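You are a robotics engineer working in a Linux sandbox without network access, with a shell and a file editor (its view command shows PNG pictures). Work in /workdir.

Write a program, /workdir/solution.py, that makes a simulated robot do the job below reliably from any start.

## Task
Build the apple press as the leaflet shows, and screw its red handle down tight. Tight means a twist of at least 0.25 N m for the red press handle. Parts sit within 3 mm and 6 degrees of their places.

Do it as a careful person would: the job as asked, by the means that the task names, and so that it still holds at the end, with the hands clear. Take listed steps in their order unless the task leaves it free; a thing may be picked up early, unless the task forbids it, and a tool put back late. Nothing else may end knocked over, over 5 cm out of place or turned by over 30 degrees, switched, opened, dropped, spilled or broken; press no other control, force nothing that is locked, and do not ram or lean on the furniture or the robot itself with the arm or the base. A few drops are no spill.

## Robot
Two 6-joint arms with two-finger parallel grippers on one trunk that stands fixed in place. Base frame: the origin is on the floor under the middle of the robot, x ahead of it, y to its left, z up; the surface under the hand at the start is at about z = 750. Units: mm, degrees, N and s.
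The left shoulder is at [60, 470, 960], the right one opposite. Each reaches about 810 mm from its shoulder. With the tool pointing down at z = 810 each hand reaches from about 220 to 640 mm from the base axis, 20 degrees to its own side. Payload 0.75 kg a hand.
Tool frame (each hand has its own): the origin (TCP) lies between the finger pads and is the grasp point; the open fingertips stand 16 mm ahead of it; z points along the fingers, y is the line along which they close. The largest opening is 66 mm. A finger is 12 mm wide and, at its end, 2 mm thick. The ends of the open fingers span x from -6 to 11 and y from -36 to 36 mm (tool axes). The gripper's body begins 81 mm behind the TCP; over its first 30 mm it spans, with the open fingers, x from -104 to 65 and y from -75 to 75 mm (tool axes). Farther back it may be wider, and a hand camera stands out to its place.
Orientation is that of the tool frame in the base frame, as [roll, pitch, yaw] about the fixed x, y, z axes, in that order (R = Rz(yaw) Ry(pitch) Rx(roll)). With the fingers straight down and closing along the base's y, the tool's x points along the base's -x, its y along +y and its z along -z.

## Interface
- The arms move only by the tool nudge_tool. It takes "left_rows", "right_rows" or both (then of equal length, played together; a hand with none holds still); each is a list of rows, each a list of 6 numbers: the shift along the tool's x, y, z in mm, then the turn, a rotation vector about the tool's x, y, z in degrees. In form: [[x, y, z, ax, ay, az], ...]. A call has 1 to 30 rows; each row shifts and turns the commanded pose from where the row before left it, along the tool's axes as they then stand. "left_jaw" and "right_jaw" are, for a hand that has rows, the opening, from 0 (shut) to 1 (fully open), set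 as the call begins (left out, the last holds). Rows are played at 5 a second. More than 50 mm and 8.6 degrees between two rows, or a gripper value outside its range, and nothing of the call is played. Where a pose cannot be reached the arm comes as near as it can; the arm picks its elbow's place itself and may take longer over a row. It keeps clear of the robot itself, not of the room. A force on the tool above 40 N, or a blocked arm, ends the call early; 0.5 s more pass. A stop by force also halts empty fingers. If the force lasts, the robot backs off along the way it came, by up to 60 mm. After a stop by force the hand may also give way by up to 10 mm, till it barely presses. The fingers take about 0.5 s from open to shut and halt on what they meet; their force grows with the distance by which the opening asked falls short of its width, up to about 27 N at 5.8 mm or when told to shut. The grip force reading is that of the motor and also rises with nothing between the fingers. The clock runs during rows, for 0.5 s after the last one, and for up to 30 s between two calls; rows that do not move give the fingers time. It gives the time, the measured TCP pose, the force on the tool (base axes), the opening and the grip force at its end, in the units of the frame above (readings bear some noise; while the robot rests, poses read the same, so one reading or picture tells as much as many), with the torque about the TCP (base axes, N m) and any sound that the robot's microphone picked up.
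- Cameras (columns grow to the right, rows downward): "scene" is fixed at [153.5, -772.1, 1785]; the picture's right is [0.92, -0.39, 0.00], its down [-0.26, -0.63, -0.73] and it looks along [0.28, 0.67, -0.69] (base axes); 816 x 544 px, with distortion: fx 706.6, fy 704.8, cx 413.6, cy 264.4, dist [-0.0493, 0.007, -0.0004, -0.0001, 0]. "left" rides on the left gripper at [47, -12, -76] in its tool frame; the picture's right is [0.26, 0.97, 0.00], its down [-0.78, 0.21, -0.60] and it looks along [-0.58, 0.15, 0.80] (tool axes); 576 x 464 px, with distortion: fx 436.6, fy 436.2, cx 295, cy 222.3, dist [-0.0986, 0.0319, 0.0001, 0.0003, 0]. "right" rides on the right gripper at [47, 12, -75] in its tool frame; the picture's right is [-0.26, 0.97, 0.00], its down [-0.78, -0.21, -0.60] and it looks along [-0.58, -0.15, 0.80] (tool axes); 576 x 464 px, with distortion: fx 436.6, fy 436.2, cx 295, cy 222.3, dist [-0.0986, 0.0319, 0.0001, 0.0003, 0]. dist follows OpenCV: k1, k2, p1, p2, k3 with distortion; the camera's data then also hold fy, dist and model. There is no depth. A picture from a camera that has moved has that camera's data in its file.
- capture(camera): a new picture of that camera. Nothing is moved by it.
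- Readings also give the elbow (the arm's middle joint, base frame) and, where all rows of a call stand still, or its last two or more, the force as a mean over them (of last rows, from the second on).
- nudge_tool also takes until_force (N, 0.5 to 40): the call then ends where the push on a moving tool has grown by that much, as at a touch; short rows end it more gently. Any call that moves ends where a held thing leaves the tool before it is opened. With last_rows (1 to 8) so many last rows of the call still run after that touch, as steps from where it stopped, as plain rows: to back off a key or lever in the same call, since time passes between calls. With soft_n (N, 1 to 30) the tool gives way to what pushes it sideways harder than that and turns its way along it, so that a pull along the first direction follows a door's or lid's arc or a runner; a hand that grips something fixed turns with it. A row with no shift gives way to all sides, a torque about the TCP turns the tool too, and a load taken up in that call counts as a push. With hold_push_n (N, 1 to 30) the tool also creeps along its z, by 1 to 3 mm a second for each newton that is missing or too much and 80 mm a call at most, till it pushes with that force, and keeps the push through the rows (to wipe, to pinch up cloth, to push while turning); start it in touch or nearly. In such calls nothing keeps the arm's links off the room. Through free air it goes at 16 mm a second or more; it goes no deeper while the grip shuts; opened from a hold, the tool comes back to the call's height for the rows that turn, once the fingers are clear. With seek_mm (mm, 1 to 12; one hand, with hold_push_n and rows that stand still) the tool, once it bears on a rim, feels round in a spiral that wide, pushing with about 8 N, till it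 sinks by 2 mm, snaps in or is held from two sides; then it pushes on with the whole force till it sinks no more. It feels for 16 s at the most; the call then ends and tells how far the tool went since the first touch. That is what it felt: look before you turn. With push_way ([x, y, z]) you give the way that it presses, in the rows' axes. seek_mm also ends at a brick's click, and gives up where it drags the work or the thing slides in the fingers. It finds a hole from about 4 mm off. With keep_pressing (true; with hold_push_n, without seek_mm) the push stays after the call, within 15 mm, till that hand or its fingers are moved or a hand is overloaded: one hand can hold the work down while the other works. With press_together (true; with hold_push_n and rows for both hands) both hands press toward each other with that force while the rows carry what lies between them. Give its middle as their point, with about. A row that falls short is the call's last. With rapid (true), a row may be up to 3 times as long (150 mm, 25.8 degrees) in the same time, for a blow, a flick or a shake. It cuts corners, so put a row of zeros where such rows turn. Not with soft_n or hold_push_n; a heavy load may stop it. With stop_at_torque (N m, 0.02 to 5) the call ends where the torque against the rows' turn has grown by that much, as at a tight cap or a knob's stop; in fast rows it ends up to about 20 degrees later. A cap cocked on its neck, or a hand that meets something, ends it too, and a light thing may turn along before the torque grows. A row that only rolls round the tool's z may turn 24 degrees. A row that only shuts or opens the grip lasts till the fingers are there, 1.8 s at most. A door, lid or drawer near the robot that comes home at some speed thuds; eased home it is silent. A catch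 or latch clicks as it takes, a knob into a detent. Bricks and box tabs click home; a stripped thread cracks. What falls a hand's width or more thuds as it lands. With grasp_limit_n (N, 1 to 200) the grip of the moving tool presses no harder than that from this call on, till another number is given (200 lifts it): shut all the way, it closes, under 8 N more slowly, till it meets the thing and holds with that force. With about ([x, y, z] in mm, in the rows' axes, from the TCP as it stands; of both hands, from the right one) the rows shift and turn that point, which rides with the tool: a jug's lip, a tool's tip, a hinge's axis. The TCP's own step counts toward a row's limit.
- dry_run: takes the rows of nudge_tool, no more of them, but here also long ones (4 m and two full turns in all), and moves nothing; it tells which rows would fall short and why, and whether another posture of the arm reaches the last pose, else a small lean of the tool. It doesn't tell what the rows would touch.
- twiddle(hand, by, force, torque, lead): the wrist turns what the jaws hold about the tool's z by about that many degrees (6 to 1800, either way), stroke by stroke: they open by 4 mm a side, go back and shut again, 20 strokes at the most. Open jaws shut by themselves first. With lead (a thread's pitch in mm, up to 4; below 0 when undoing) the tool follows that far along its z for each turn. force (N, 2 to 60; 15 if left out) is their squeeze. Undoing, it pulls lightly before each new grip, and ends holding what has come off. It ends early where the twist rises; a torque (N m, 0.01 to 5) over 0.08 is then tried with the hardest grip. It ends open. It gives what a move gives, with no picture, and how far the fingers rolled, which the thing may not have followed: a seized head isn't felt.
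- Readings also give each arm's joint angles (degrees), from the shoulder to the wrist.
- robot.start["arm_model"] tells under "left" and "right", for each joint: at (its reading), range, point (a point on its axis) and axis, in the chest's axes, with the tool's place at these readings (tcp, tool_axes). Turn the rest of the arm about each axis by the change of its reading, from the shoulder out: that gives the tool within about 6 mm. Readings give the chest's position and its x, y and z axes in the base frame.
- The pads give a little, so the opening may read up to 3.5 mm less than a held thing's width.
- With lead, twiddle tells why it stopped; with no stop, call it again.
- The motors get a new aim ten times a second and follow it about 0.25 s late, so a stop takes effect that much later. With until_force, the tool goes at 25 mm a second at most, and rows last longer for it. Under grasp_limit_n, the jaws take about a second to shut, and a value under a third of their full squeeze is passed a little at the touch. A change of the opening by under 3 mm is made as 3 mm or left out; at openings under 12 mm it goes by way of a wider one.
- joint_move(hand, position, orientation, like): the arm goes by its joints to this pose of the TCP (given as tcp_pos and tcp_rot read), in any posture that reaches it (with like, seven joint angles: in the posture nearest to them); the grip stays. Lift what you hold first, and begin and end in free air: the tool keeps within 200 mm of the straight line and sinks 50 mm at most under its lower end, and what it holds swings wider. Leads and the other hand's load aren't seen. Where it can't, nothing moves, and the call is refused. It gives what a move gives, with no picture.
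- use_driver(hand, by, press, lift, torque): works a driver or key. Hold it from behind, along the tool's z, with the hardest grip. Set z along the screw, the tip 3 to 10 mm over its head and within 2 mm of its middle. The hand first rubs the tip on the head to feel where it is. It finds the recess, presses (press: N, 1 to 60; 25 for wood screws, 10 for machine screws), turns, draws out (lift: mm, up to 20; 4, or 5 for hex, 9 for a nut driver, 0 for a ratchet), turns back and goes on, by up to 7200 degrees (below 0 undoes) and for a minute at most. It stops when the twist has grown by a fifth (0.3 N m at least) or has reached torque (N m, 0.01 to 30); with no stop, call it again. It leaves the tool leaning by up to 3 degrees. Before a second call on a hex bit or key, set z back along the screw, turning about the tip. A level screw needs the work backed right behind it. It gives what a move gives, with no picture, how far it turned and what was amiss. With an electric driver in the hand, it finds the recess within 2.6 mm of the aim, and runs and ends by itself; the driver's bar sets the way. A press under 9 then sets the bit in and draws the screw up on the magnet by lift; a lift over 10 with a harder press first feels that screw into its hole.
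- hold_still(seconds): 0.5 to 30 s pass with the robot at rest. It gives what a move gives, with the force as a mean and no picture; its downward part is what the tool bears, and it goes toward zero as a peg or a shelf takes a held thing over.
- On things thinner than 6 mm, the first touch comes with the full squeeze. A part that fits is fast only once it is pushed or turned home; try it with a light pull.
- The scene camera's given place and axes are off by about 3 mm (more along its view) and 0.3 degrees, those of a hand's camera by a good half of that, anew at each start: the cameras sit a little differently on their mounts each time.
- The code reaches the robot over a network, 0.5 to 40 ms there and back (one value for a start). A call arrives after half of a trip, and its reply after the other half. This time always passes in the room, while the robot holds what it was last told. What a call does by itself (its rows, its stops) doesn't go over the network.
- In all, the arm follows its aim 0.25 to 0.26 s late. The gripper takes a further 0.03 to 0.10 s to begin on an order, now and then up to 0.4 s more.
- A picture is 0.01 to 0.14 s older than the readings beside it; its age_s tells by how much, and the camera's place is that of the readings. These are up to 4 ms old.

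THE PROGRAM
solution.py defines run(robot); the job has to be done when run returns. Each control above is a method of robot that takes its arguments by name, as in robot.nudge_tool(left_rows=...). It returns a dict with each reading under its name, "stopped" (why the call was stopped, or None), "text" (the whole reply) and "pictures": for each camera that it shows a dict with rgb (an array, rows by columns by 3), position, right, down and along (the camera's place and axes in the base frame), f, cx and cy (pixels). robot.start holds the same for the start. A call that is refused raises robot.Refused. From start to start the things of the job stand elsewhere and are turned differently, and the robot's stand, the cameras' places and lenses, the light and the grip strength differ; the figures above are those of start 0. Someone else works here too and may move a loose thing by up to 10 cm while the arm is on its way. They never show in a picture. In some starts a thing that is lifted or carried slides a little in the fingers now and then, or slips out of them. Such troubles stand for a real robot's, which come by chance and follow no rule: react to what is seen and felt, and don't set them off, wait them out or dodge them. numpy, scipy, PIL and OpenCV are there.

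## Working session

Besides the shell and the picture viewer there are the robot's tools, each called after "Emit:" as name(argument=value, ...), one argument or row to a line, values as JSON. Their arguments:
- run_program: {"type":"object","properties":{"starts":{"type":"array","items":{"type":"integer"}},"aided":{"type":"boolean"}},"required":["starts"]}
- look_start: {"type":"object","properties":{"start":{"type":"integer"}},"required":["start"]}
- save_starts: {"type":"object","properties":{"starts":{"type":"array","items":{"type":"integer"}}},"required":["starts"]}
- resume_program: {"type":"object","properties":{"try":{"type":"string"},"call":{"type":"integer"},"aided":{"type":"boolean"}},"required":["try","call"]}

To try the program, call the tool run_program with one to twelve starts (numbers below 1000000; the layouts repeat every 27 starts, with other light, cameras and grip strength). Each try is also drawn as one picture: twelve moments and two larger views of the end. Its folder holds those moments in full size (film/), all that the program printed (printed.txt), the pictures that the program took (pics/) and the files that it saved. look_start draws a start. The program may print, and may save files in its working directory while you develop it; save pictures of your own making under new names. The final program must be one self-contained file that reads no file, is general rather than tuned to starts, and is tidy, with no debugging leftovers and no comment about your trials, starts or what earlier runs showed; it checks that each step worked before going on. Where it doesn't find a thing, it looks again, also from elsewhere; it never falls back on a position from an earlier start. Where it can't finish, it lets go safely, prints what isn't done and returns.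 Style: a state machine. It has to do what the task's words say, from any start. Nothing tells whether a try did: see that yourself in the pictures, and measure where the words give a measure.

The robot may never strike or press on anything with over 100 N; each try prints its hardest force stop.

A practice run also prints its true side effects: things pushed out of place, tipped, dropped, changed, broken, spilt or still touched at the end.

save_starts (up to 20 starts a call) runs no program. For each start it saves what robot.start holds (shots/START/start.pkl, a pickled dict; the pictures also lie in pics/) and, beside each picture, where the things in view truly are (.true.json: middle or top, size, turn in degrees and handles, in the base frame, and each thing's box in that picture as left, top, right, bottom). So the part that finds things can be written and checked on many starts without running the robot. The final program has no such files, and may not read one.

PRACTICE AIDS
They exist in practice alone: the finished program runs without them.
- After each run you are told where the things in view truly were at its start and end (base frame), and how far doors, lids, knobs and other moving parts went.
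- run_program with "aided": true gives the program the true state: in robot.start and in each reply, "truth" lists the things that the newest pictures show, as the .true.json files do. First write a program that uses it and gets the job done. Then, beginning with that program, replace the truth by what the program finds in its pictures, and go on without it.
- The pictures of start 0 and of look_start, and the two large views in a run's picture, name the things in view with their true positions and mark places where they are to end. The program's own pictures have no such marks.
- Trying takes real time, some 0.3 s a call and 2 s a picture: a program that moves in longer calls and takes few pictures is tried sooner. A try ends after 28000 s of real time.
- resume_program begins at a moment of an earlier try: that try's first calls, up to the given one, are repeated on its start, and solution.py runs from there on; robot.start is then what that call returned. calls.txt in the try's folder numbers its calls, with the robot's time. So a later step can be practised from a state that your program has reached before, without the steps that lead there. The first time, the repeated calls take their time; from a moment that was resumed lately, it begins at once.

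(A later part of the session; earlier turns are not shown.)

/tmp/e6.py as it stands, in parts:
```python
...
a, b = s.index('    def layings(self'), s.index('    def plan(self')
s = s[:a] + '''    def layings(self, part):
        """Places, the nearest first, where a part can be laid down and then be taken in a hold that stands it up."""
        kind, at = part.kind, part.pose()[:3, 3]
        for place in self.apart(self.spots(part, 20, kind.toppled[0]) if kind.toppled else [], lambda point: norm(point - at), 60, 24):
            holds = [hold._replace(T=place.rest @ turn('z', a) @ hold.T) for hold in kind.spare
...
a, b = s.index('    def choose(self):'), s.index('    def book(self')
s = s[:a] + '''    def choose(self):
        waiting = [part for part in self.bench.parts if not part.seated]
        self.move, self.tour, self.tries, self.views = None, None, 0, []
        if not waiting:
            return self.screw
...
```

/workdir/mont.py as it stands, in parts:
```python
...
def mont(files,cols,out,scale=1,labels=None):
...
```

View /workdir/v/ends034.png

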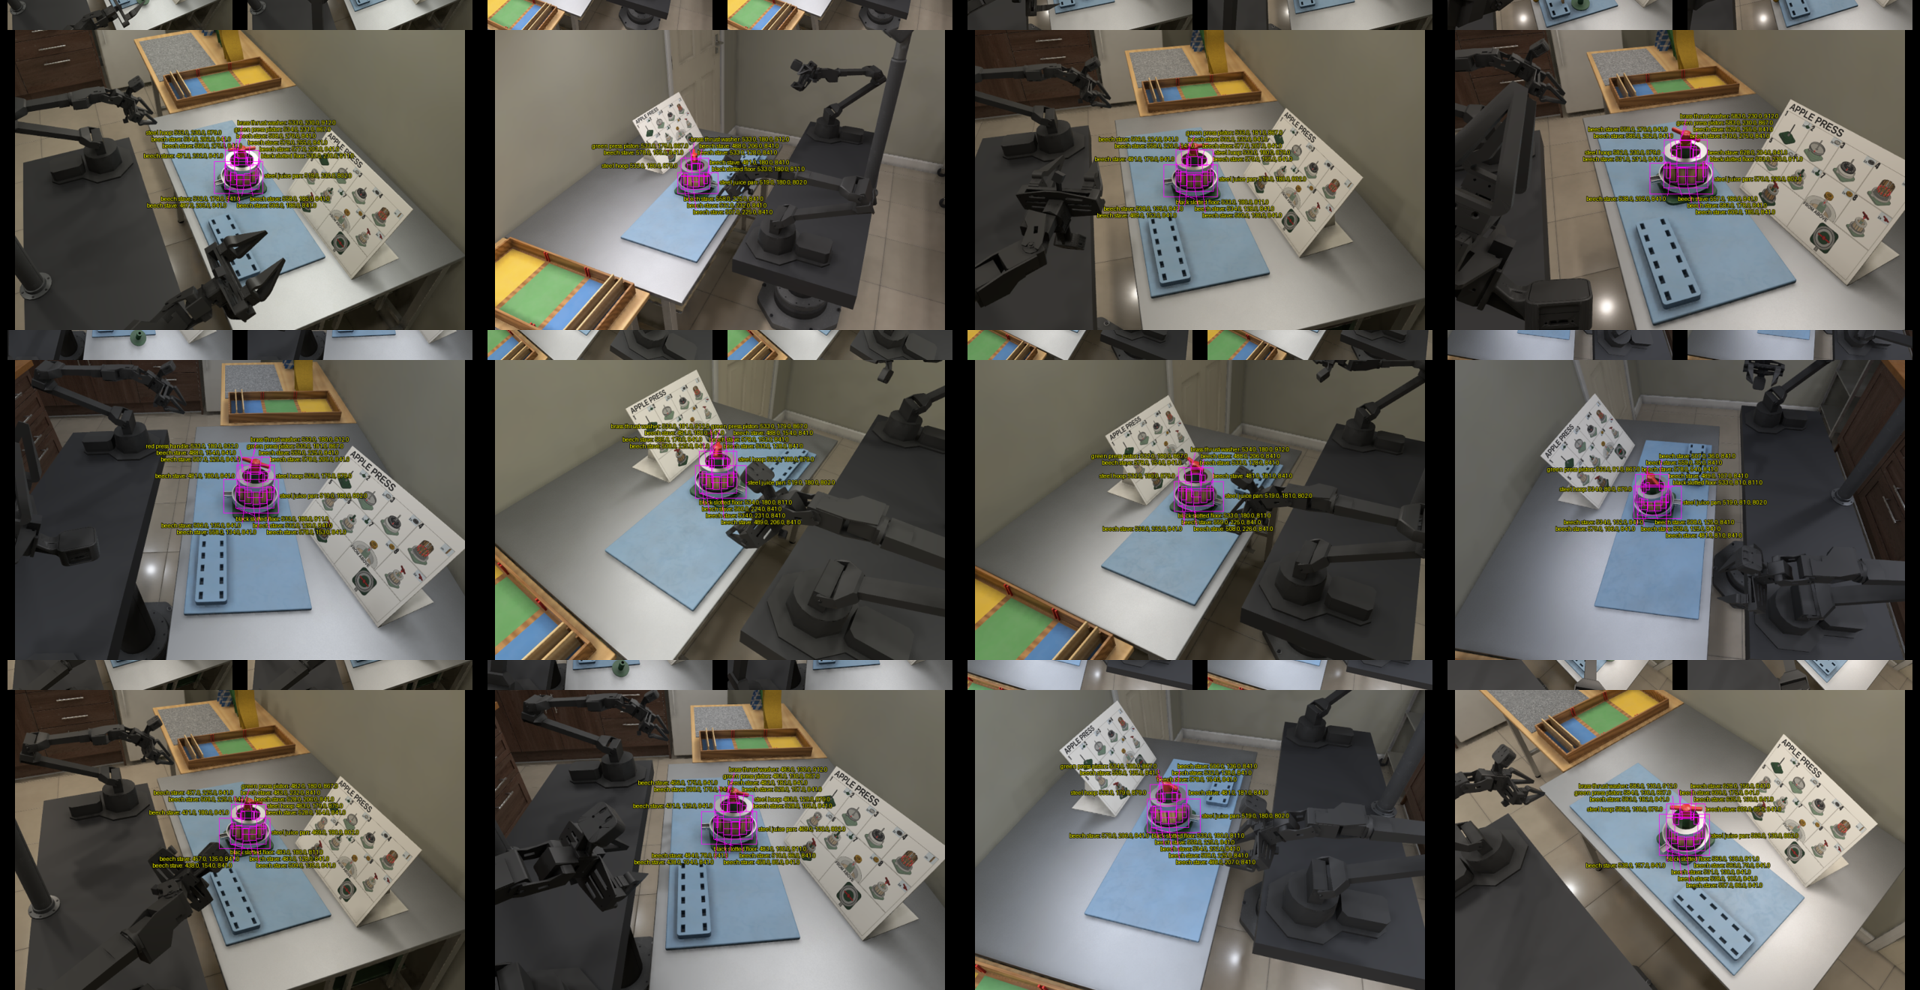

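Emit:
run_program(
  starts=[151,152,153,154,155,156,157,158,159,160,161,162],
)

```text
start 151: the program ran to its end; ended at 1703 s after 1101 calls; force stops 0; side effects: none; picture: runs/035_start151/film.png
truly, at the start (base frame, mm): steel juice pan middle [544.0, 280.0, 772.0], turned -90.0 degrees; black slotted floor middle [388.0, 492.0, 777.0], turned -126.0 degrees; beech stave middle [363.0, -73.0, 807.0], turned 0.0 degrees; beech stave middle [363.0, -118.0, 807.0], turned 0.0 degrees; beech stave middle [363.0, -163.0, 807.0], turned 0.0 degrees; beech stave middle [363.0, -208.0, 807.0], turned 0.0 degrees; beech stave middle [363.0, -253.0, 807.0], turned 0.0 degrees; beech stave middle [363.0, -298.0, 807.0], turned 0.0 degrees; beech stave middle [418.0, -73.0, 807.0], turned 0.0 degrees; beech stave middle [418.0, -118.0, 807.0], turned 0.0 degrees; beech stave middle [418.0, -163.0, 807.0], turned 0.0 degrees; beech stave middle [418.0, -208.0, 807.0], turned 0.0 degrees; beech stave middle [418.0, -253.0, 807.0], turned 0.0 degrees; beech stave middle [418.0, -298.0, 807.0], turned 0.0 degrees; steel hoop middle [515.0, -91.0, 771.0], turned -76.0 degrees; green press piston middle [566.0, -338.0, 803.0], turned -27.0 degrees
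truly, at the end (base frame, mm): steel juice pan middle [519.0, 80.0, 802.0], turned -90.0 degrees; black slotted floor middle [533.0, 80.0, 811.0], turned 180.0 degrees; beech stave middle [578.0, 54.0, 841.0], turned -30.0 degrees; beech stave middle [585.0, 80.0, 841.0], turned 0.0 degrees; beech stave middle [578.0, 106.0, 841.0], turned 30.0 degrees; beech stave middle [533.0, 132.0, 841.0], turned 90.0 degrees; beech stave middle [559.0, 125.0, 841.0], turned 60.0 degrees; beech stave middle [559.0, 35.0, 841.0], turned -60.0 degrees; beech stave middle [533.0, 28.0, 841.0], turned 90.0 degrees; beech stave middle [488.0, 106.0, 841.0], turned -30.0 degrees; beech stave middle [481.0, 81.0, 841.0], turned 0.0 degrees; beech stave middle [488.0, 55.0, 841.0], turned 30.0 degrees; beech stave middle [507.0, 35.0, 841.0], turned 60.0 degrees; steel hoop middle [533.0, 79.0, 879.0], turned -80.0 degrees; green press piston middle [533.0, 80.0, 867.0], turned 4.0 degrees; brass thrust washer middle [533.0, 80.0, 912.0], turned 107.0 degrees
lower: the stave is held up 15 mm over its place
The press is built and its handle is tight.

start 152: the program ran to its end; ended at 1699 s after 1109 calls; force stops 0; side effects: none; picture: runs/035_start152/film.png
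truly, at the start (base frame, mm): steel juice pan middle [650.0, 328.0, 772.0], turned 150.0 degrees; black slotted floor middle [419.0, 480.0, 777.0], turned 47.0 degrees; beech stave middle [363.0, -73.0, 807.0], turned 0.0 degrees; beech stave middle [363.0, -118.0, 807.0], turned 0.0 degrees; beech stave middle [363.0, -163.0, 807.0], turned 0.0 degrees; beech stave middle [363.0, -208.0, 807.0], turned 0.0 degrees; beech stave middle [363.0, -253.0, 807.0], turned 0.0 degrees; beech stave middle [363.0, -298.0, 807.0], turned 0.0 degrees; beech stave middle [418.0, -73.0, 807.0], turned 0.0 degrees; beech stave middle [418.0, -118.0, 807.0], turned 0.0 degrees; beech stave middle [418.0, -163.0, 807.0], turned 0.0 degrees; beech stave middle [418.0, -208.0, 807.0], turned 0.0 degrees; beech stave middle [418.0, -253.0, 807.0], turned 0.0 degrees; beech stave middle [418.0, -298.0, 807.0], turned 0.0 degrees; steel hoop middle [568.0, -100.0, 771.0], turned -90.0 degrees; green press piston middle [524.0, -296.0, 803.0], turned 76.0 degrees
truly, at the end (base frame, mm): steel juice pan middle [519.0, 81.0, 802.0], turned -92.0 degrees; black slotted floor middle [533.0, 80.0, 811.0], turned 0.0 degrees; beech stave middle [578.0, 54.0, 841.0], turned -30.0 degrees; beech stave middle [533.0, 28.0, 841.0], turned 90.0 degrees; beech stave middle [585.0, 80.0, 841.0], turned 0.0 degrees; beech stave middle [533.0, 132.0, 841.0], turned 90.0 degrees; beech stave middle [559.0, 36.0, 841.0], turned -60.0 degrees; beech stave middle [578.0, 106.0, 841.0], turned 30.0 degrees; beech stave middle [481.0, 80.0, 841.0], turned 0.0 degrees; beech stave middle [488.0, 54.0, 841.0], turned 30.0 degrees; beech stave middle [507.0, 35.0, 841.0], turned 60.0 degrees; steel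 hoop middle [533.0, 81.0, 879.0], turned -46.0 degrees; green press piston middle [534.0, 80.0, 867.0], turned 132.0 degrees; brass thrust washer middle [534.0, 80.0, 912.0], turned 11.0 degrees; red press handle middle [533.0, 80.0, 932.0], turned 132.0 degrees
lower: the stave is held up 13 mm over its place
carry: the right arm was stopped: stopped in row 5 (right hand): the held thing left the tool; the commanded pose is now the measured one
approach: the stave is not where it was
The press is built and its handle is tight.

start 153: the program ran to its end; ended at 1273 s after 912 calls; force stops 0; side effects: none; picture: runs/035_start153/film.png
truly, at the start (base frame, mm): steel juice pan middle [586.0, 351.0, 772.0], turned -77.0 degrees; black slotted floor middle [363.0, 475.0, 777.0], turned -90.0 degrees; beech stave middle [313.0, -23.0, 807.0], turned 0.0 degrees; beech stave middle [313.0, -68.0, 807.0], turned 0.0 degrees; beech stave middle [313.0, -113.0, 807.0], turned 0.0 degrees; beech stave middle [313.0, -158.0, 807.0], turned 0.0 degrees; beech stave middle [313.0, -203.0, 807.0], turned 0.0 degrees; beech stave middle [313.0, -248.0, 807.0], turned 0.0 degrees; beech stave middle [368.0, -23.0, 807.0], turned 0.0 degrees; beech stave middle [368.0, -68.0, 807.0], turned 0.0 degrees; beech stave middle [368.0, -113.0, 807.0], turned 0.0 degrees; beech stave middle [368.0, -158.0, 807.0], turned 0.0 degrees; beech stave middle [368.0, -203.0, 807.0], turned 0.0 degrees; beech stave middle [368.0, -248.0, 807.0], turned 0.0 degrees; steel hoop middle [484.0, -65.0, 771.0], turned -173.0 degrees; green press piston middle [544.0, -241.0, 803.0], turned 178.0 degrees
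truly, at the end (base frame, mm): steel juice pan middle [469.0, 130.0, 802.0], turned -91.0 degrees; black slotted floor middle [483.0, 130.0, 811.0], turned -90.0 degrees; beech stave middle [535.0, 130.0, 841.0], turned 0.0 degrees; beech stave middle [528.0, 104.0, 841.0], turned -30.0 degrees; beech stave middle [482.0, 78.0, 841.0], turned 90.0 degrees; beech stave middle [509.0, 175.0, 841.0], turned 60.0 degrees; beech stave middle [483.0, 182.0, 841.0], turned 90.0 degrees; beech stave middle [528.0, 156.0, 841.0], turned 30.0 degrees; beech stave middle [508.0, 85.0, 841.0], turned 120.0 degrees; beech stave middle [457.0, 85.0, 841.0], turned 60.0 degrees; beech stave middle [431.0, 130.0, 841.0], turned 0.0 degrees; beech stave middle [456.0, 175.0, 841.0], turned 120.0 degrees; beech stave middle [438.0, 105.0, 841.0], turned 30.0 degrees; steel hoop middle [483.0, 130.0, 879.0], turned 170.0 degrees; green press piston middle [483.0, 131.0, 867.0], turned -119.0 degrees; brass thrust washer middle [483.0, 130.0, 912.0], turned 14.0 degrees
align: the held handle is not seen
lower: the handle is held up 3 mm over its place
stroke: the handle is not seen on the spindle
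stroke: the handle is not seen on the spindle
stroke: the handle is not seen on the spindle
stroke: the handle is not seen on the spindle
stroke: the handle is not seen on the spindle
stroke: the handle is not seen on the spindle
stroke: the handle is not seen on the spindle
stroke: the handle is not seen on the spindle
stroke: the handle is not seen on the spindle
stroke: the handle is not seen on the spindle
stroke: the handle is not seen on the spindle
stroke: the handle is not seen on the spindle
stroke: the handle is not seen on the spindle
stroke: the handle is not seen on the spindle
stroke: the handle is not seen on the spindle
stroke: the handle is not seen on the spindle
stroke: the handle is not seen on the spindle
stroke: the handle is not seen on the spindle
stroke: the handle is not seen on the spindle
stroke: the handle is not seen on the spindle
stroke: the handle is not seen on the spindle
stroke: the handle is not seen on the spindle
stroke: the handle is not seen on the spindle
stroke: the handle is not seen on the spindle
The handle is not screwed tight.

start 154: the program ran to its end; ended at 1481 s after 957 calls; force stops 0; side effects: none; picture: runs/035_start154/film.png
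truly, at the start (base frame, mm): steel juice pan middle [544.0, 380.0, 772.0], turned -90.0 degrees; black slotted floor middle [355.0, 385.0, 777.0], turned -177.0 degrees; beech stave middle [363.0, 28.0, 807.0], turned 0.0 degrees; beech stave middle [363.0, -17.0, 807.0], turned 0.0 degrees; beech stave middle [363.0, -62.0, 807.0], turned 0.0 degrees; beech stave middle [363.0, -107.0, 807.0], turned 0.0 degrees; beech stave middle [363.0, -152.0, 807.0], turned 0.0 degrees; beech stave middle [363.0, -197.0, 807.0], turned 0.0 degrees; beech stave middle [418.0, 28.0, 807.0], turned 0.0 degrees; beech stave middle [418.0, -17.0, 807.0], turned 0.0 degrees; beech stave middle [418.0, -62.0, 807.0], turned 0.0 degrees; beech stave middle [418.0, -107.0, 807.0], turned 0.0 degrees; beech stave middle [418.0, -152.0, 807.0], turned 0.0 degrees; beech stave middle [418.0, -197.0, 807.0], turned 0.0 degrees; steel hoop middle [581.0, -62.0, 771.0], turned -4.0 degrees; green press piston middle [537.0, -212.0, 803.0], turned -76.0 degrees
truly, at the end (base frame, mm): steel juice pan middle [519.0, 180.0, 802.0], turned -91.0 degrees; black slotted floor middle [533.0, 181.0, 811.0], turned -180.0 degrees; beech stave middle [578.0, 207.0, 841.0], turned 31.0 degrees; beech stave middle [578.0, 155.0, 841.0], turned -30.0 degrees; beech stave middle [533.0, 129.0, 841.0], turned 90.0 degrees; beech stave middle [533.0, 233.0, 841.0], turned 90.0 degrees; beech stave middle [507.0, 226.0, 841.0], turned 120.0 degrees; beech stave middle [585.0, 181.0, 841.0], turned 0.0 degrees; beech stave middle [559.0, 136.0, 841.0], turned 120.0 degrees; beech stave middle [508.0, 135.0, 841.0], turned 60.0 degrees; beech stave middle [488.0, 154.0, 841.0], turned 30.0 degrees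; beech stave middle [488.0, 206.0, 841.0], turned -30.0 degrees; beech stave middle [481.0, 180.0, 841.0], turned 0.0 degrees; steel hoop middle [533.0, 180.0, 879.0], turned 36.0 degrees; green press piston middle [533.0, 181.0, 867.0], turned -39.0 degrees; brass thrust washer middle [532.0, 181.0, 912.0], turned 0.0 degrees
The press is built and its handle is tight.

start 155: the program ran to its end; ended at 1467 s after 944 calls; force stops 0; side effects: none; picture: runs/035_start155/film.png
truly, at the start (base frame, mm): steel juice pan middle [544.0, 330.0, 772.0], turned -90.0 degrees; black slotted floor middle [361.0, 521.0, 777.0], turned -94.0 degrees; beech stave middle [363.0, -23.0, 807.0], turned 0.0 degrees; beech stave middle [363.0, -68.0, 807.0], turned 0.0 degrees; beech stave middle [363.0, -113.0, 807.0], turned 0.0 degrees; beech stave middle [363.0, -158.0, 807.0], turned 0.0 degrees; beech stave middle [363.0, -203.0, 807.0], turned 0.0 degrees; beech stave middle [363.0, -248.0, 807.0], turned 0.0 degrees; beech stave middle [418.0, -23.0, 807.0], turned 0.0 degrees; beech stave middle [418.0, -68.0, 807.0], turned 0.0 degrees; beech stave middle [418.0, -113.0, 807.0], turned 0.0 degrees; beech stave middle [418.0, -158.0, 807.0], turned 0.0 degrees; beech stave middle [418.0, -203.0, 807.0], turned 0.0 degrees; beech stave middle [418.0, -248.0, 807.0], turned 0.0 degrees; steel hoop middle [556.0, -63.0, 771.0], turned -68.0 degrees; green press piston middle [606.0, -262.0, 803.0], turned -150.0 degrees
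truly, at the end (base frame, mm): steel juice pan middle [519.0, 130.0, 802.0], turned -91.0 degrees; black slotted floor middle [533.0, 130.0, 811.0], turned -89.0 degrees; beech stave middle [559.0, 86.0, 841.0], turned -60.0 degrees; beech stave middle [577.0, 157.0, 841.0], turned 31.0 degrees; beech stave middle [533.0, 78.0, 841.0], turned 91.0 degrees; beech stave middle [488.0, 104.0, 841.0], turned 31.0 degrees; beech stave middle [506.0, 175.0, 841.0], turned 121.0 degrees; beech stave middle [532.0, 182.0, 841.0], turned 90.0 degrees; beech stave middle [578.0, 105.0, 841.0], turned -29.0 degrees; beech stave middle [585.0, 131.0, 841.0], turned 1.0 degrees; beech stave middle [508.0, 85.0, 841.0], turned 61.0 degrees; beech stave middle [488.0, 156.0, 841.0], turned -29.0 degrees; beech stave middle [481.0, 130.0, 841.0], turned 1.0 degrees; beech stave middle [558.0, 176.0, 841.0], turned 61.0 degrees; steel hoop middle [534.0, 130.0, 879.0], turned -11.0 degrees; green press piston middle [533.0, 130.0, 867.0], turned -89.0 degrees
The press is built and its handle is tight.

start 156: the program ran to its end; ended at 1787 s after 1141 calls; force stops 0; side effects: none; picture: runs/035_start156/film.png
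truly, at the start (base frame, mm): steel juice pan middle [689.0, 358.0, 772.0], turned 81.0 degrees; black slotted floor middle [463.0, 475.0, 777.0], turned -90.0 degrees; beech stave middle [413.0, -23.0, 807.0], turned 0.0 degrees; beech stave middle [413.0, -68.0, 807.0], turned 0.0 degrees; beech stave middle [413.0, -113.0, 807.0], turned 0.0 degrees; beech stave middle [413.0, -158.0, 807.0], turned 0.0 degrees; beech stave middle [413.0, -203.0, 807.0], turned 0.0 degrees; beech stave middle [413.0, -248.0, 807.0], turned 0.0 degrees; beech stave middle [468.0, -23.0, 807.0], turned 0.0 degrees; beech stave middle [468.0, -68.0, 807.0], turned 0.0 degrees; beech stave middle [468.0, -113.0, 807.0], turned 0.0 degrees; beech stave middle [468.0, -158.0, 807.0], turned 0.0 degrees; beech stave middle [468.0, -203.0, 807.0], turned 0.0 degrees; beech stave middle [468.0, -248.0, 807.0], turned 0.0 degrees; steel hoop middle [587.0, -38.0, 771.0], turned -80.0 degrees; green press piston middle [630.0, -263.0, 803.0], turned -109.0 degrees
truly, at the end (base frame, mm): steel juice pan middle [569.0, 130.0, 802.0], turned -91.0 degrees; black slotted floor middle [583.0, 130.0, 811.0], turned -90.0 degrees; beech stave middle [609.0, 85.0, 841.0], turned -60.0 degrees; beech stave middle [635.0, 130.0, 841.0], turned 0.0 degrees; beech stave middle [583.0, 78.0, 841.0], turned 91.0 degrees; beech stave middle [557.0, 175.0, 841.0], turned 120.0 degrees; beech stave middle [582.0, 182.0, 841.0], turned 91.0 degrees; beech stave middle [608.0, 175.0, 841.0], turned 61.0 degrees; beech stave middle [628.0, 104.0, 841.0], turned -30.0 degrees; beech stave middle [628.0, 156.0, 841.0], turned 31.0 degrees; beech stave middle [531.0, 130.0, 841.0], turned 0.0 degrees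; beech stave middle [538.0, 104.0, 841.0], turned 30.0 degrees; beech stave middle [557.0, 85.0, 841.0], turned 61.0 degrees; steel hoop middle [583.0, 130.0, 879.0], turned -95.0 degrees; green press piston middle [583.0, 130.0, 867.0], turned -64.0 degrees; brass thrust washer middle [584.0, 130.0, 912.0], turned -15.0 degrees
approach: no free way for the left arm
The press is built and its handle is tight.

start 157: the program ran to its end; ended at 1663 s after 1109 calls; force stops 0; side effects: none; picture: runs/035_start157/film.png
truly, at the start (base frame, mm): steel juice pan middle [620.0, 325.0, 772.0], turned -72.0 degrees; black slotted floor middle [382.0, 463.0, 777.0], turned 65.0 degrees; beech stave middle [363.0, -72.0, 807.0], turned 0.0 degrees; beech stave middle [363.0, -117.0, 807.0], turned 0.0 degrees; beech stave middle [363.0, -162.0, 807.0], turned 0.0 degrees; beech stave middle [363.0, -207.0, 807.0], turned 0.0 degrees; beech stave middle [363.0, -252.0, 807.0], turned 0.0 degrees; beech stave middle [363.0, -297.0, 807.0], turned 0.0 degrees; beech stave middle [418.0, -72.0, 807.0], turned 0.0 degrees; beech stave middle [418.0, -117.0, 807.0], turned 0.0 degrees; beech stave middle [418.0, -162.0, 807.0], turned 0.0 degrees; beech stave middle [418.0, -207.0, 807.0], turned 0.0 degrees; beech stave middle [418.0, -252.0, 807.0], turned 0.0 degrees; beech stave middle [418.0, -297.0, 807.0], turned 0.0 degrees; steel hoop middle [553.0, -139.0, 771.0], turned 94.0 degrees; green press piston middle [591.0, -333.0, 803.0], turned -18.0 degrees
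truly, at the end (base frame, mm): steel juice pan middle [519.0, 80.0, 802.0], turned -89.0 degrees; black slotted floor middle [533.0, 80.0, 811.0], turned -1.0 degrees; beech stave middle [585.0, 80.0, 841.0], turned -1.0 degrees; beech stave middle [578.0, 106.0, 841.0], turned 29.0 degrees; beech stave middle [534.0, 132.0, 841.0], turned 89.0 degrees; beech stave middle [560.0, 125.0, 841.0], turned 59.0 degrees; beech stave middle [559.0, 35.0, 841.0], turned -61.0 degrees; beech stave middle [533.0, 28.0, 841.0], turned 89.0 degrees; beech stave middle [489.0, 107.0, 841.0], turned -31.0 degrees; beech stave middle [481.0, 81.0, 841.0], turned -1.0 degrees; beech stave middle [488.0, 55.0, 841.0], turned 29.0 degrees; beech stave middle [507.0, 35.0, 841.0], turned 59.0 degrees; steel hoop middle [533.0, 81.0, 879.0], turned 132.0 degrees; green press piston middle [534.0, 80.0, 867.0], turned 30.0 degrees; brass thrust washer middle [533.0, 80.0, 912.0], turned 159.0 degrees; red press handle middle [533.0, 80.0, 932.0], turned 152.0 degrees
approach: no free way for the left arm
lower: the stave is held up 14 mm over its place
grasp: the fingers missed the handle
The press is built and its handle is tight.

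start 158: the program ran to its end; ended at 1490 s after 946 calls; force stops 0; side effects: none; picture: runs/035_start158/film.png
truly, at the start (base frame, mm): steel juice pan middle [633.0, 454.0, 772.0], turned 123.0 degrees; black slotted floor middle [382.0, 530.0, 777.0], turned 110.0 degrees; beech stave middle [363.0, 27.0, 807.0], turned 0.0 degrees; beech stave middle [363.0, -18.0, 807.0], turned 0.0 degrees; beech stave middle [363.0, -63.0, 807.0], turned 0.0 degrees; beech stave middle [363.0, -108.0, 807.0], turned 0.0 degrees; beech stave middle [363.0, -153.0, 807.0], turned 0.0 degrees; beech stave middle [363.0, -198.0, 807.0], turned 0.0 degrees; beech stave middle [418.0, 27.0, 807.0], turned 0.0 degrees; beech stave middle [418.0, -18.0, 807.0], turned 0.0 degrees; beech stave middle [418.0, -63.0, 807.0], turned 0.0 degrees; beech stave middle [418.0, -108.0, 807.0], turned 0.0 degrees; beech stave middle [418.0, -153.0, 807.0], turned 0.0 degrees; beech stave middle [418.0, -198.0, 807.0], turned 0.0 degrees; steel hoop middle [531.0, -16.0, 771.0], turned 17.0 degrees; green press piston middle [606.0, -224.0, 803.0], turned 63.0 degrees
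truly, at the end (base frame, mm): steel juice pan middle [519.0, 180.0, 802.0], turned -91.0 degrees; black slotted floor middle [533.0, 180.0, 811.0], turned 91.0 degrees; beech stave middle [578.0, 206.0, 841.0], turned 31.0 degrees; beech stave middle [585.0, 181.0, 841.0], turned 1.0 degrees; beech stave middle [533.0, 128.0, 841.0], turned 91.0 degrees; beech stave middle [507.0, 135.0, 841.0], turned 61.0 degrees; beech stave middle [532.0, 232.0, 841.0], turned 91.0 degrees; beech stave middle [507.0, 224.0, 841.0], turned 121.0 degrees; beech stave middle [579.0, 154.0, 841.0], turned -30.0 degrees; beech stave middle [560.0, 135.0, 841.0], turned 121.0 degrees; beech stave middle [559.0, 225.0, 841.0], turned 61.0 degrees; beech stave middle [488.0, 154.0, 841.0], turned 31.0 degrees; beech stave middle [488.0, 205.0, 841.0], turned -30.0 degrees; beech stave middle [481.0, 180.0, 841.0], turned 0.0 degrees; steel hoop middle [534.0, 179.0, 879.0], turned 59.0 degrees; green press piston middle [534.0, 180.0, 867.0], turned 151.0 degrees
The press is built and its handle is tight.

start 159: the program ran to its end; ended at 1487 s after 940 calls; force stops 0; side effects: none; picture: runs/035_start159/film.png
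truly, at the start (base frame, mm): steel juice pan middle [560.0, 398.0, 772.0], turned -12.0 degrees; black slotted floor middle [336.0, 453.0, 777.0], turned -123.0 degrees; beech stave middle [313.0, -23.0, 807.0], turned 0.0 degrees; beech stave middle [313.0, -68.0, 807.0], turned 0.0 degrees; beech stave middle [313.0, -113.0, 807.0], turned 0.0 degrees; beech stave middle [313.0, -158.0, 807.0], turned 0.0 degrees; beech stave middle [313.0, -203.0, 807.0], turned 0.0 degrees; beech stave middle [313.0, -248.0, 807.0], turned 0.0 degrees; beech stave middle [368.0, -23.0, 807.0], turned 0.0 degrees; beech stave middle [368.0, -68.0, 807.0], turned 0.0 degrees; beech stave middle [368.0, -113.0, 807.0], turned 0.0 degrees; beech stave middle [368.0, -158.0, 807.0], turned 0.0 degrees; beech stave middle [368.0, -203.0, 807.0], turned 0.0 degrees; beech stave middle [368.0, -248.0, 807.0], turned 0.0 degrees; steel hoop middle [459.0, -84.0, 771.0], turned -177.0 degrees; green press piston middle [523.0, -278.0, 803.0], turned -134.0 degrees
truly, at the end (base frame, mm): steel juice pan middle [469.0, 130.0, 802.0], turned -89.0 degrees; black slotted floor middle [483.0, 130.0, 811.0], turned 179.0 degrees; beech stave middle [528.0, 104.0, 841.0], turned -31.0 degrees; beech stave middle [509.0, 85.0, 841.0], turned 119.0 degrees; beech stave middle [529.0, 156.0, 841.0], turned 29.0 degrees; beech stave middle [510.0, 175.0, 841.0], turned 59.0 degrees; beech stave middle [431.0, 131.0, 841.0], turned -1.0 degrees; beech stave middle [458.0, 176.0, 841.0], turned 119.0 degrees; beech stave middle [482.0, 78.0, 841.0], turned 89.0 degrees; beech stave middle [456.0, 86.0, 841.0], turned 59.0 degrees; beech stave middle [438.0, 105.0, 841.0], turned 29.0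 degrees; beech stave middle [484.0, 182.0, 841.0], turned 89.0 degrees; steel hoop middle [483.0, 130.0, 879.0], turned -151.0 degrees; green press piston middle [482.0, 131.0, 867.0], turned -55.0 degrees; brass thrust washer middle [483.0, 130.0, 912.0], turned 135.0 degrees; red press handle middle [483.0, 130.0, 932.0], turned 179.0 degrees
approach: the pan is not where it was
lower: the stave is held up 8 mm over its place
The press is built and its handle is tight.

start 160: the program ran to its end; ended at 1610 s after 1048 calls; force stops 0; side effects: none; picture: runs/035_start160/film.png
truly, at the start (base frame, mm): steel juice pan middle [581.0, 358.0, 772.0], turned 150.0 degrees; black slotted floor middle [325.0, 526.0, 777.0], turned -33.0 degrees; beech stave middle [313.0, -22.0, 807.0], turned 0.0 degrees; beech stave middle [313.0, -67.0, 807.0], turned 0.0 degrees; beech stave middle [313.0, -112.0, 807.0], turned 0.0 degrees; beech stave middle [313.0, -157.0, 807.0], turned 0.0 degrees; beech stave middle [313.0, -202.0, 807.0], turned 0.0 degrees; beech stave middle [313.0, -247.0, 807.0], turned 0.0 degrees; beech stave middle [368.0, -22.0, 807.0], turned 0.0 degrees; beech stave middle [368.0, -67.0, 807.0], turned 0.0 degrees; beech stave middle [368.0, -112.0, 807.0], turned 0.0 degrees; beech stave middle [368.0, -157.0, 807.0], turned 0.0 degrees; beech stave middle [368.0, -202.0, 807.0], turned 0.0 degrees; beech stave middle [368.0, -247.0, 807.0], turned 0.0 degrees; steel hoop middle [502.0, -74.0, 771.0], turned 180.0 degrees; green press piston middle [488.0, -304.0, 801.0], turned -167.0 degrees
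truly, at the end (base frame, mm): steel juice pan middle [469.0, 130.0, 802.0], turned -92.0 degrees; black slotted floor middle [483.0, 130.0, 811.0], turned -90.0 degrees; beech stave middle [483.0, 78.0, 841.0], turned 90.0 degrees; beech stave middle [509.0, 85.0, 841.0], turned 120.0 degrees; beech stave middle [529.0, 156.0, 841.0], turned 30.0 degrees; beech stave middle [510.0, 175.0, 841.0], turned 60.0 degrees; beech stave middle [483.0, 182.0, 841.0], turned 90.0 degrees; beech stave middle [528.0, 104.0, 841.0], turned -30.0 degrees; beech stave middle [535.0, 130.0, 841.0], turned -1.0 degrees; beech stave middle [457.0, 85.0, 841.0], turned 60.0 degrees; beech stave middle [431.0, 130.0, 841.0], turned 0.0 degrees; beech stave middle [458.0, 175.0, 841.0], turned 120.0 degrees; beech stave middle [438.0, 104.0, 841.0], turned 30.0 degrees; steel hoop middle [483.0, 130.0, 879.0], turned -100.0 degrees; green press piston middle [483.0, 131.0, 867.0], turned -59.0 degrees; brass thrust washer middle [483.0, 130.0, 912.0], turned 36.0 degrees
lower: the stave is held up 13 mm over its place
approach: the hoop is not where it was
The press is built and its handle is tight.

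start 161: the program ran to its end; ended at 1480 s after 961 calls; force stops 0; side effects: none; picture: runs/035_start161/film.png
truly, at the start (base frame, mm): steel juice pan middle [585.0, 352.0, 772.0], turned -81.0 degrees; black slotted floor middle [413.0, 533.0, 777.0], turned 176.0 degrees; beech stave middle [363.0, -22.0, 807.0], turned 0.0 degrees; beech stave middle [363.0, -67.0, 807.0], turned 0.0 degrees; beech stave middle [363.0, -112.0, 807.0], turned 0.0 degrees; beech stave middle [363.0, -157.0, 807.0], turned 0.0 degrees; beech stave middle [363.0, -202.0, 807.0], turned 0.0 degrees; beech stave middle [363.0, -247.0, 807.0], turned 0.0 degrees; beech stave middle [418.0, -22.0, 807.0], turned 0.0 degrees; beech stave middle [418.0, -67.0, 807.0], turned 0.0 degrees; beech stave middle [418.0, -112.0, 807.0], turned 0.0 degrees; beech stave middle [418.0, -157.0, 807.0], turned 0.0 degrees; beech stave middle [418.0, -202.0, 807.0], turned 0.0 degrees; beech stave middle [418.0, -247.0, 807.0], turned 0.0 degrees; steel hoop middle [521.0, -45.0, 771.0], turned 175.0 degrees; green press piston middle [490.0, -270.0, 803.0], turned 71.0 degrees
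truly, at the end (base frame, mm): steel juice pan middle [519.0, 130.0, 802.0], turned -89.0 degrees; black slotted floor middle [533.0, 130.0, 811.0], turned 180.0 degrees; beech stave middle [578.0, 157.0, 841.0], turned 30.0 degrees; beech stave middle [559.0, 86.0, 841.0], turned -60.0 degrees; beech stave middle [533.0, 78.0, 841.0], turned 90.0 degrees; beech stave middle [488.0, 105.0, 841.0], turned 30.0 degrees; beech stave middle [533.0, 182.0, 841.0], turned 90.0 degrees; beech stave middle [578.0, 105.0, 841.0], turned -30.0 degrees; beech stave middle [585.0, 131.0, 841.0], turned 0.0 degrees; beech stave middle [507.0, 85.0, 841.0], turned 60.0 degrees; beech stave middle [488.0, 157.0, 841.0], turned -30.0 degrees; beech stave middle [481.0, 131.0, 841.0], turned 0.0 degrees; beech stave middle [559.0, 175.0, 841.0], turned 60.0 degrees; steel hoop middle [533.0, 129.0, 879.0], turned 177.0 degrees; green press piston middle [534.0, 131.0, 867.0], turned 116.0 degrees; brass thrust washer middle [533.0, 130.0, 912.0], turned 29.0 degrees
The press is built and its handle is tight.

start 162: the program ran to its end; ended at 1534 s after 955 calls; force stops 0; side effects: none; picture: runs/035_start162/film.png
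truly, at the start (base frame, mm): steel juice pan middle [638.0, 454.0, 772.0], turned 136.0 degrees; black slotted floor middle [373.0, 553.0, 777.0], turned 38.0 degrees; beech stave middle [363.0, 28.0, 807.0], turned 0.0 degrees; beech stave middle [363.0, -17.0, 807.0], turned 0.0 degrees; beech stave middle [363.0, -62.0, 807.0], turned 0.0 degrees; beech stave middle [363.0, -107.0, 807.0], turned 0.0 degrees; beech stave middle [363.0, -152.0, 807.0], turned 0.0 degrees; beech stave middle [363.0, -197.0, 807.0], turned 0.0 degrees; beech stave middle [418.0, 28.0, 807.0], turned 0.0 degrees; beech stave middle [418.0, -17.0, 807.0], turned 0.0 degrees; beech stave middle [418.0, -62.0, 807.0], turned 0.0 degrees; beech stave middle [418.0, -107.0, 807.0], turned 0.0 degrees; beech stave middle [418.0, -152.0, 807.0], turned 0.0 degrees; beech stave middle [418.0, -197.0, 807.0], turned 0.0 degrees; steel hoop middle [572.0, -34.0, 771.0], turned 60.0 degrees; green press piston middle [508.0, -188.0, 803.0], turned -165.0 degrees
truly, at the end (base frame, mm): steel juice pan middle [519.0, 181.0, 802.0], turned -92.0 degrees; black slotted floor middle [534.0, 180.0, 811.0], turned 0.0 degrees; beech stave middle [578.0, 206.0, 841.0], turned 30.0 degrees; beech stave middle [533.0, 128.0, 841.0], turned 90.0 degrees; beech stave middle [585.0, 180.0, 841.0], turned 0.0 degrees; beech stave middle [507.0, 136.0, 841.0], turned 60.0 degrees; beech stave middle [534.0, 232.0, 841.0], turned 90.0 degrees; beech stave middle [508.0, 225.0, 841.0], turned -60.0 degrees; beech stave middle [578.0, 154.0, 841.0], turned -30.0 degrees; beech stave middle [559.0, 135.0, 841.0], turned 119.0 degrees; beech stave middle [560.0, 225.0, 841.0], turned 60.0 degrees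; beech stave middle [488.0, 154.0, 841.0], turned 29.0 degrees; beech stave middle [482.0, 181.0, 841.0], turned 0.0 degrees; steel hoop middle [534.0, 179.0, 879.0], turned 136.0 degrees; green press piston middle [533.0, 181.0, 867.0], turned -132.0 degrees; brass thrust washer middle [534.0, 180.0, 912.0], turned 54.0 degrees
approach: the handle is not where it was
The press is built and its handle is tight.
```

```bash
cd /workdir && ls runs/035_start153 && ls runs/035_start153/pics | grep png | tail -70 | tr '\n' ' ' && grep -n "capture" runs/035_start153/calls.txt | tail -66 | head -24 | cut -c1-120; cat mont.py | head -30
```

```text
calls.txt
film
film.png
pics
printed.txt
solution.py
751_right.png 765_right.png 771_left.png 775_left.png 784_right.png 786_left.png 792_right.png 794_left.png 798_right.png 805_left.png 809_left.png 817_right.png 819_left.png 826_right.png 828_left.png 835_right.png 837_left.png 841_right.png 843_left.png 850_right.png 852_left.png 856_right.png 860_left.png 862_right.png 865_left.png 867_right.png 870_left.png 872_right.png 875_left.png 877_right.png 879_left.png 881_right.png 884_left.png 886_right.png 889_left.png 891_right.png 895_left.png 897_right.png 900_left.png 902_right.png 905_left.png 907_right.png 910_left.png 912_right.png 914_left.png 916_right.png 919_left.png 921_right.png 923_left.png 925_right.png 927_left.png 929_right.png 931_left.png 933_right.png 935_left.png 937_right.png 939_left.png 941_right.png 943_left.png 945_right.png 947_left.png 949_right.png 951_left.png 953_right.png 956_left.png 958_right.png 960_left.png 962_right.png 965_left.png 967_right.png 729:729 1091.6 s capture
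731:731 1093.1 s capture
737:737 1098.9 s capture
739:739 1100.3 s capture
743:743 1106.0 s capture
750:750 1115.3 s capture
754:754 1121.6 s capture
762:762 1137.5 s capture
764:764 1139.0 s capture
770:770 1148.0 s capture
772:772 1149.5 s capture
779:779 1157.0 s capture
781:781 1158.4 s capture
785:785 1161.6 s capture
787:787 1163.0 s capture
794:794 1169.7 s capture
796:796 1171.1 s capture
800:800 1177.1 s capture
804:804 1182.3 s capture
806:806 1183.7 s capture
809:809 1186.1 s capture
811:811 1187.5 s capture
814:814 1190.2 s capture
816:816 1191.6 s capture
import sys,cv2,numpy as np
def mont(files,cols,out,scale=1,labels=None):
    ims=[]
    for i,f in enumerate(files):
        im=cv2.imread(f) if isinstance(f,str) else f.copy()
        if scale!=1: im=cv2.resize(im,None,fx=scale,fy=scale,interpolation=cv2.INTER_AREA if scale<1 else cv2.INTER_CUBIC)
        if labels: cv2.putText(im,str(labels[i]),(4,16),0,0.55,(0,255,255),2)
        ims.append(im)
    h=max(i.shape[0] for i in ims); w=max(i.shape[1] for i in ims)
    rows=(len(ims)+cols-1)//cols
    M=np.zeros((rows*h,cols*w,3),np.uint8)
    for k,im in enumerate(ims):
        M[k//cols*h:k//cols*h+im.shape[0],k%cols*w:k%cols*w+im.shape[1]]=im
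    cv2.imwrite(out,M)
```

View /workdir/runs/035_start153/film.png

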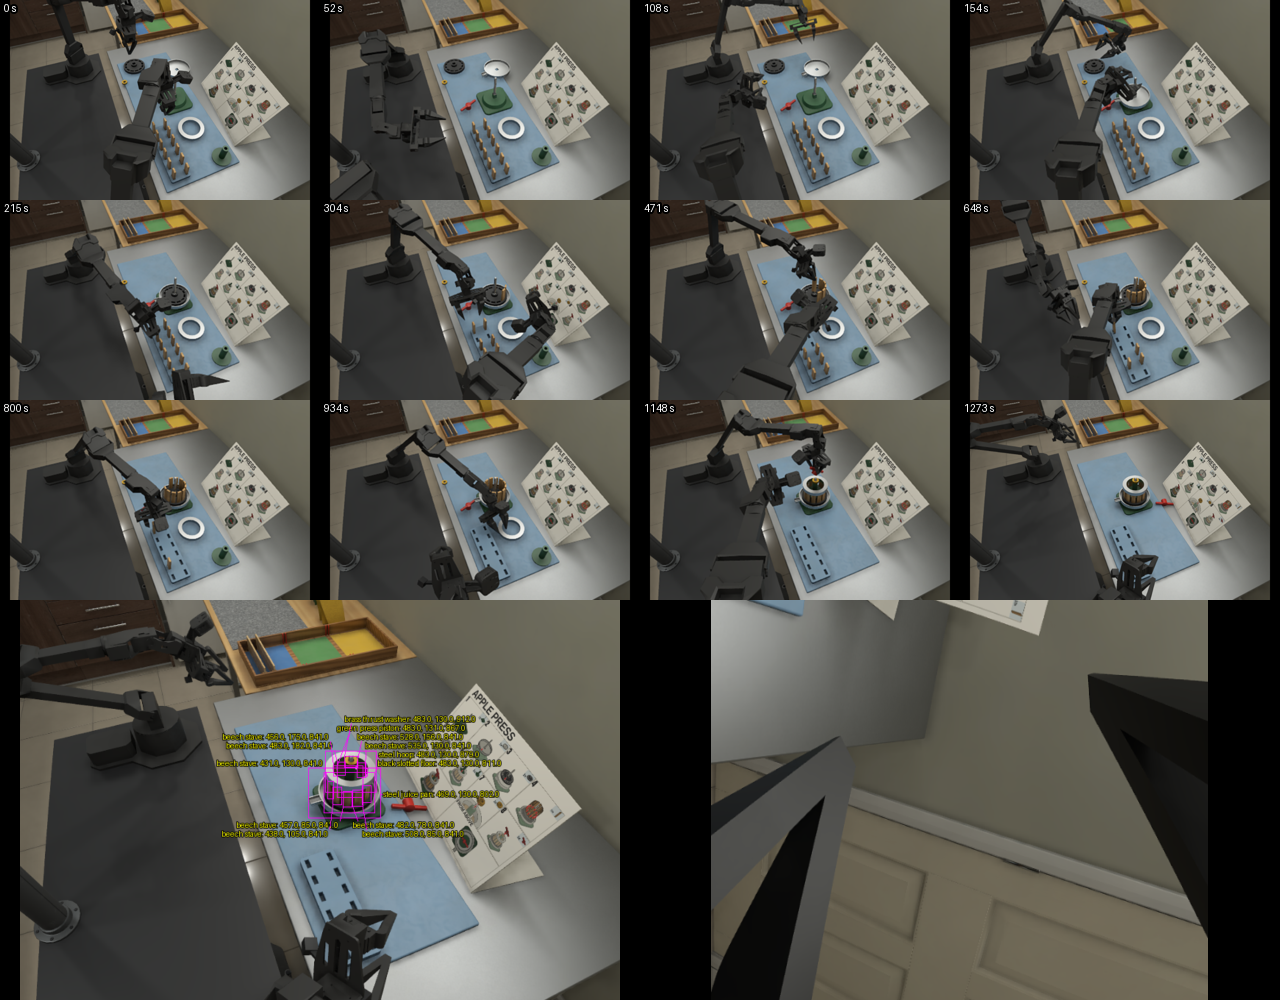

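```bash
cd /workdir && python3 - <<'E'
from mont import mont
n=['805_left','809_left','817_right','819_left','826_right','828_left','835_right','837_left','841_right','843_left','850_right','852_left','856_right','860_left','862_right','865_left']
mont([f'runs/035_start153/pics/{x}.png' for x in n],4,'v/a.png',0.8,n)
E
sed -n 755,812p runs/035_start153/calls.txt | cut -c1-140
```

```text
755 1123.4 s nudge_tool
756 1124.7 s nudge_tool
757 1125.8 s nudge_tool
758 1127.8 s nudge_tool
759 1131.5 s nudge_tool
760 1136.5 s joint_move
761 1137.5 s hold_still
762 1137.5 s capture
763 1139.0 s hold_still
764 1139.0 s capture
765 1140.2 s nudge_tool
766 1141.3 s nudge_tool
767 1146.0 s joint_move
768 1147.0 s joint_move
769 1148.0 s hold_still
770 1148.0 s capture
771 1149.5 s hold_still
772 1149.5 s capture
773 1150.8 s nudge_tool
774 1151.9 s nudge_tool
775 1152.9 s nudge_tool
776 1154.4 s nudge_tool
777 1156.0 s nudge_tool
778 1157.0 s hold_still
779 1157.0 s capture
780 1158.3 s hold_still
781 1158.4 s capture
782 1159.6 s nudge_tool
783 1160.5 s nudge_tool
784 1161.6 s hold_still
785 1161.6 s capture
786 1163.0 s hold_still
787 1163.0 s capture
788 1164.3 s nudge_tool
789 1165.2 s nudge_tool
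790 1166.2 s nudge_tool
791 1167.1 s nudge_tool
792 1168.7 s nudge_tool
793 1169.7 s hold_still
794 1169.7 s capture
795 1171.1 s hold_still
796 1171.1 s capture
797 1173.5 s nudge_tool
798 1176.0 s nudge_tool
799 1177.0 s hold_still
800 1177.1 s capture
801 1180.1 s joint_move
802 1181.2 s nudge_tool
803 1182.3 s hold_still
804 1182.3 s capture
805 1183.7 s hold_still
806 1183.7 s capture
807 1185.0 s joint_move
808 1186.1 s hold_still
809 1186.1 s capture
810 1187.5 s hold_still
811 1187.5 s capture
812 1189.1 s joint_move
```

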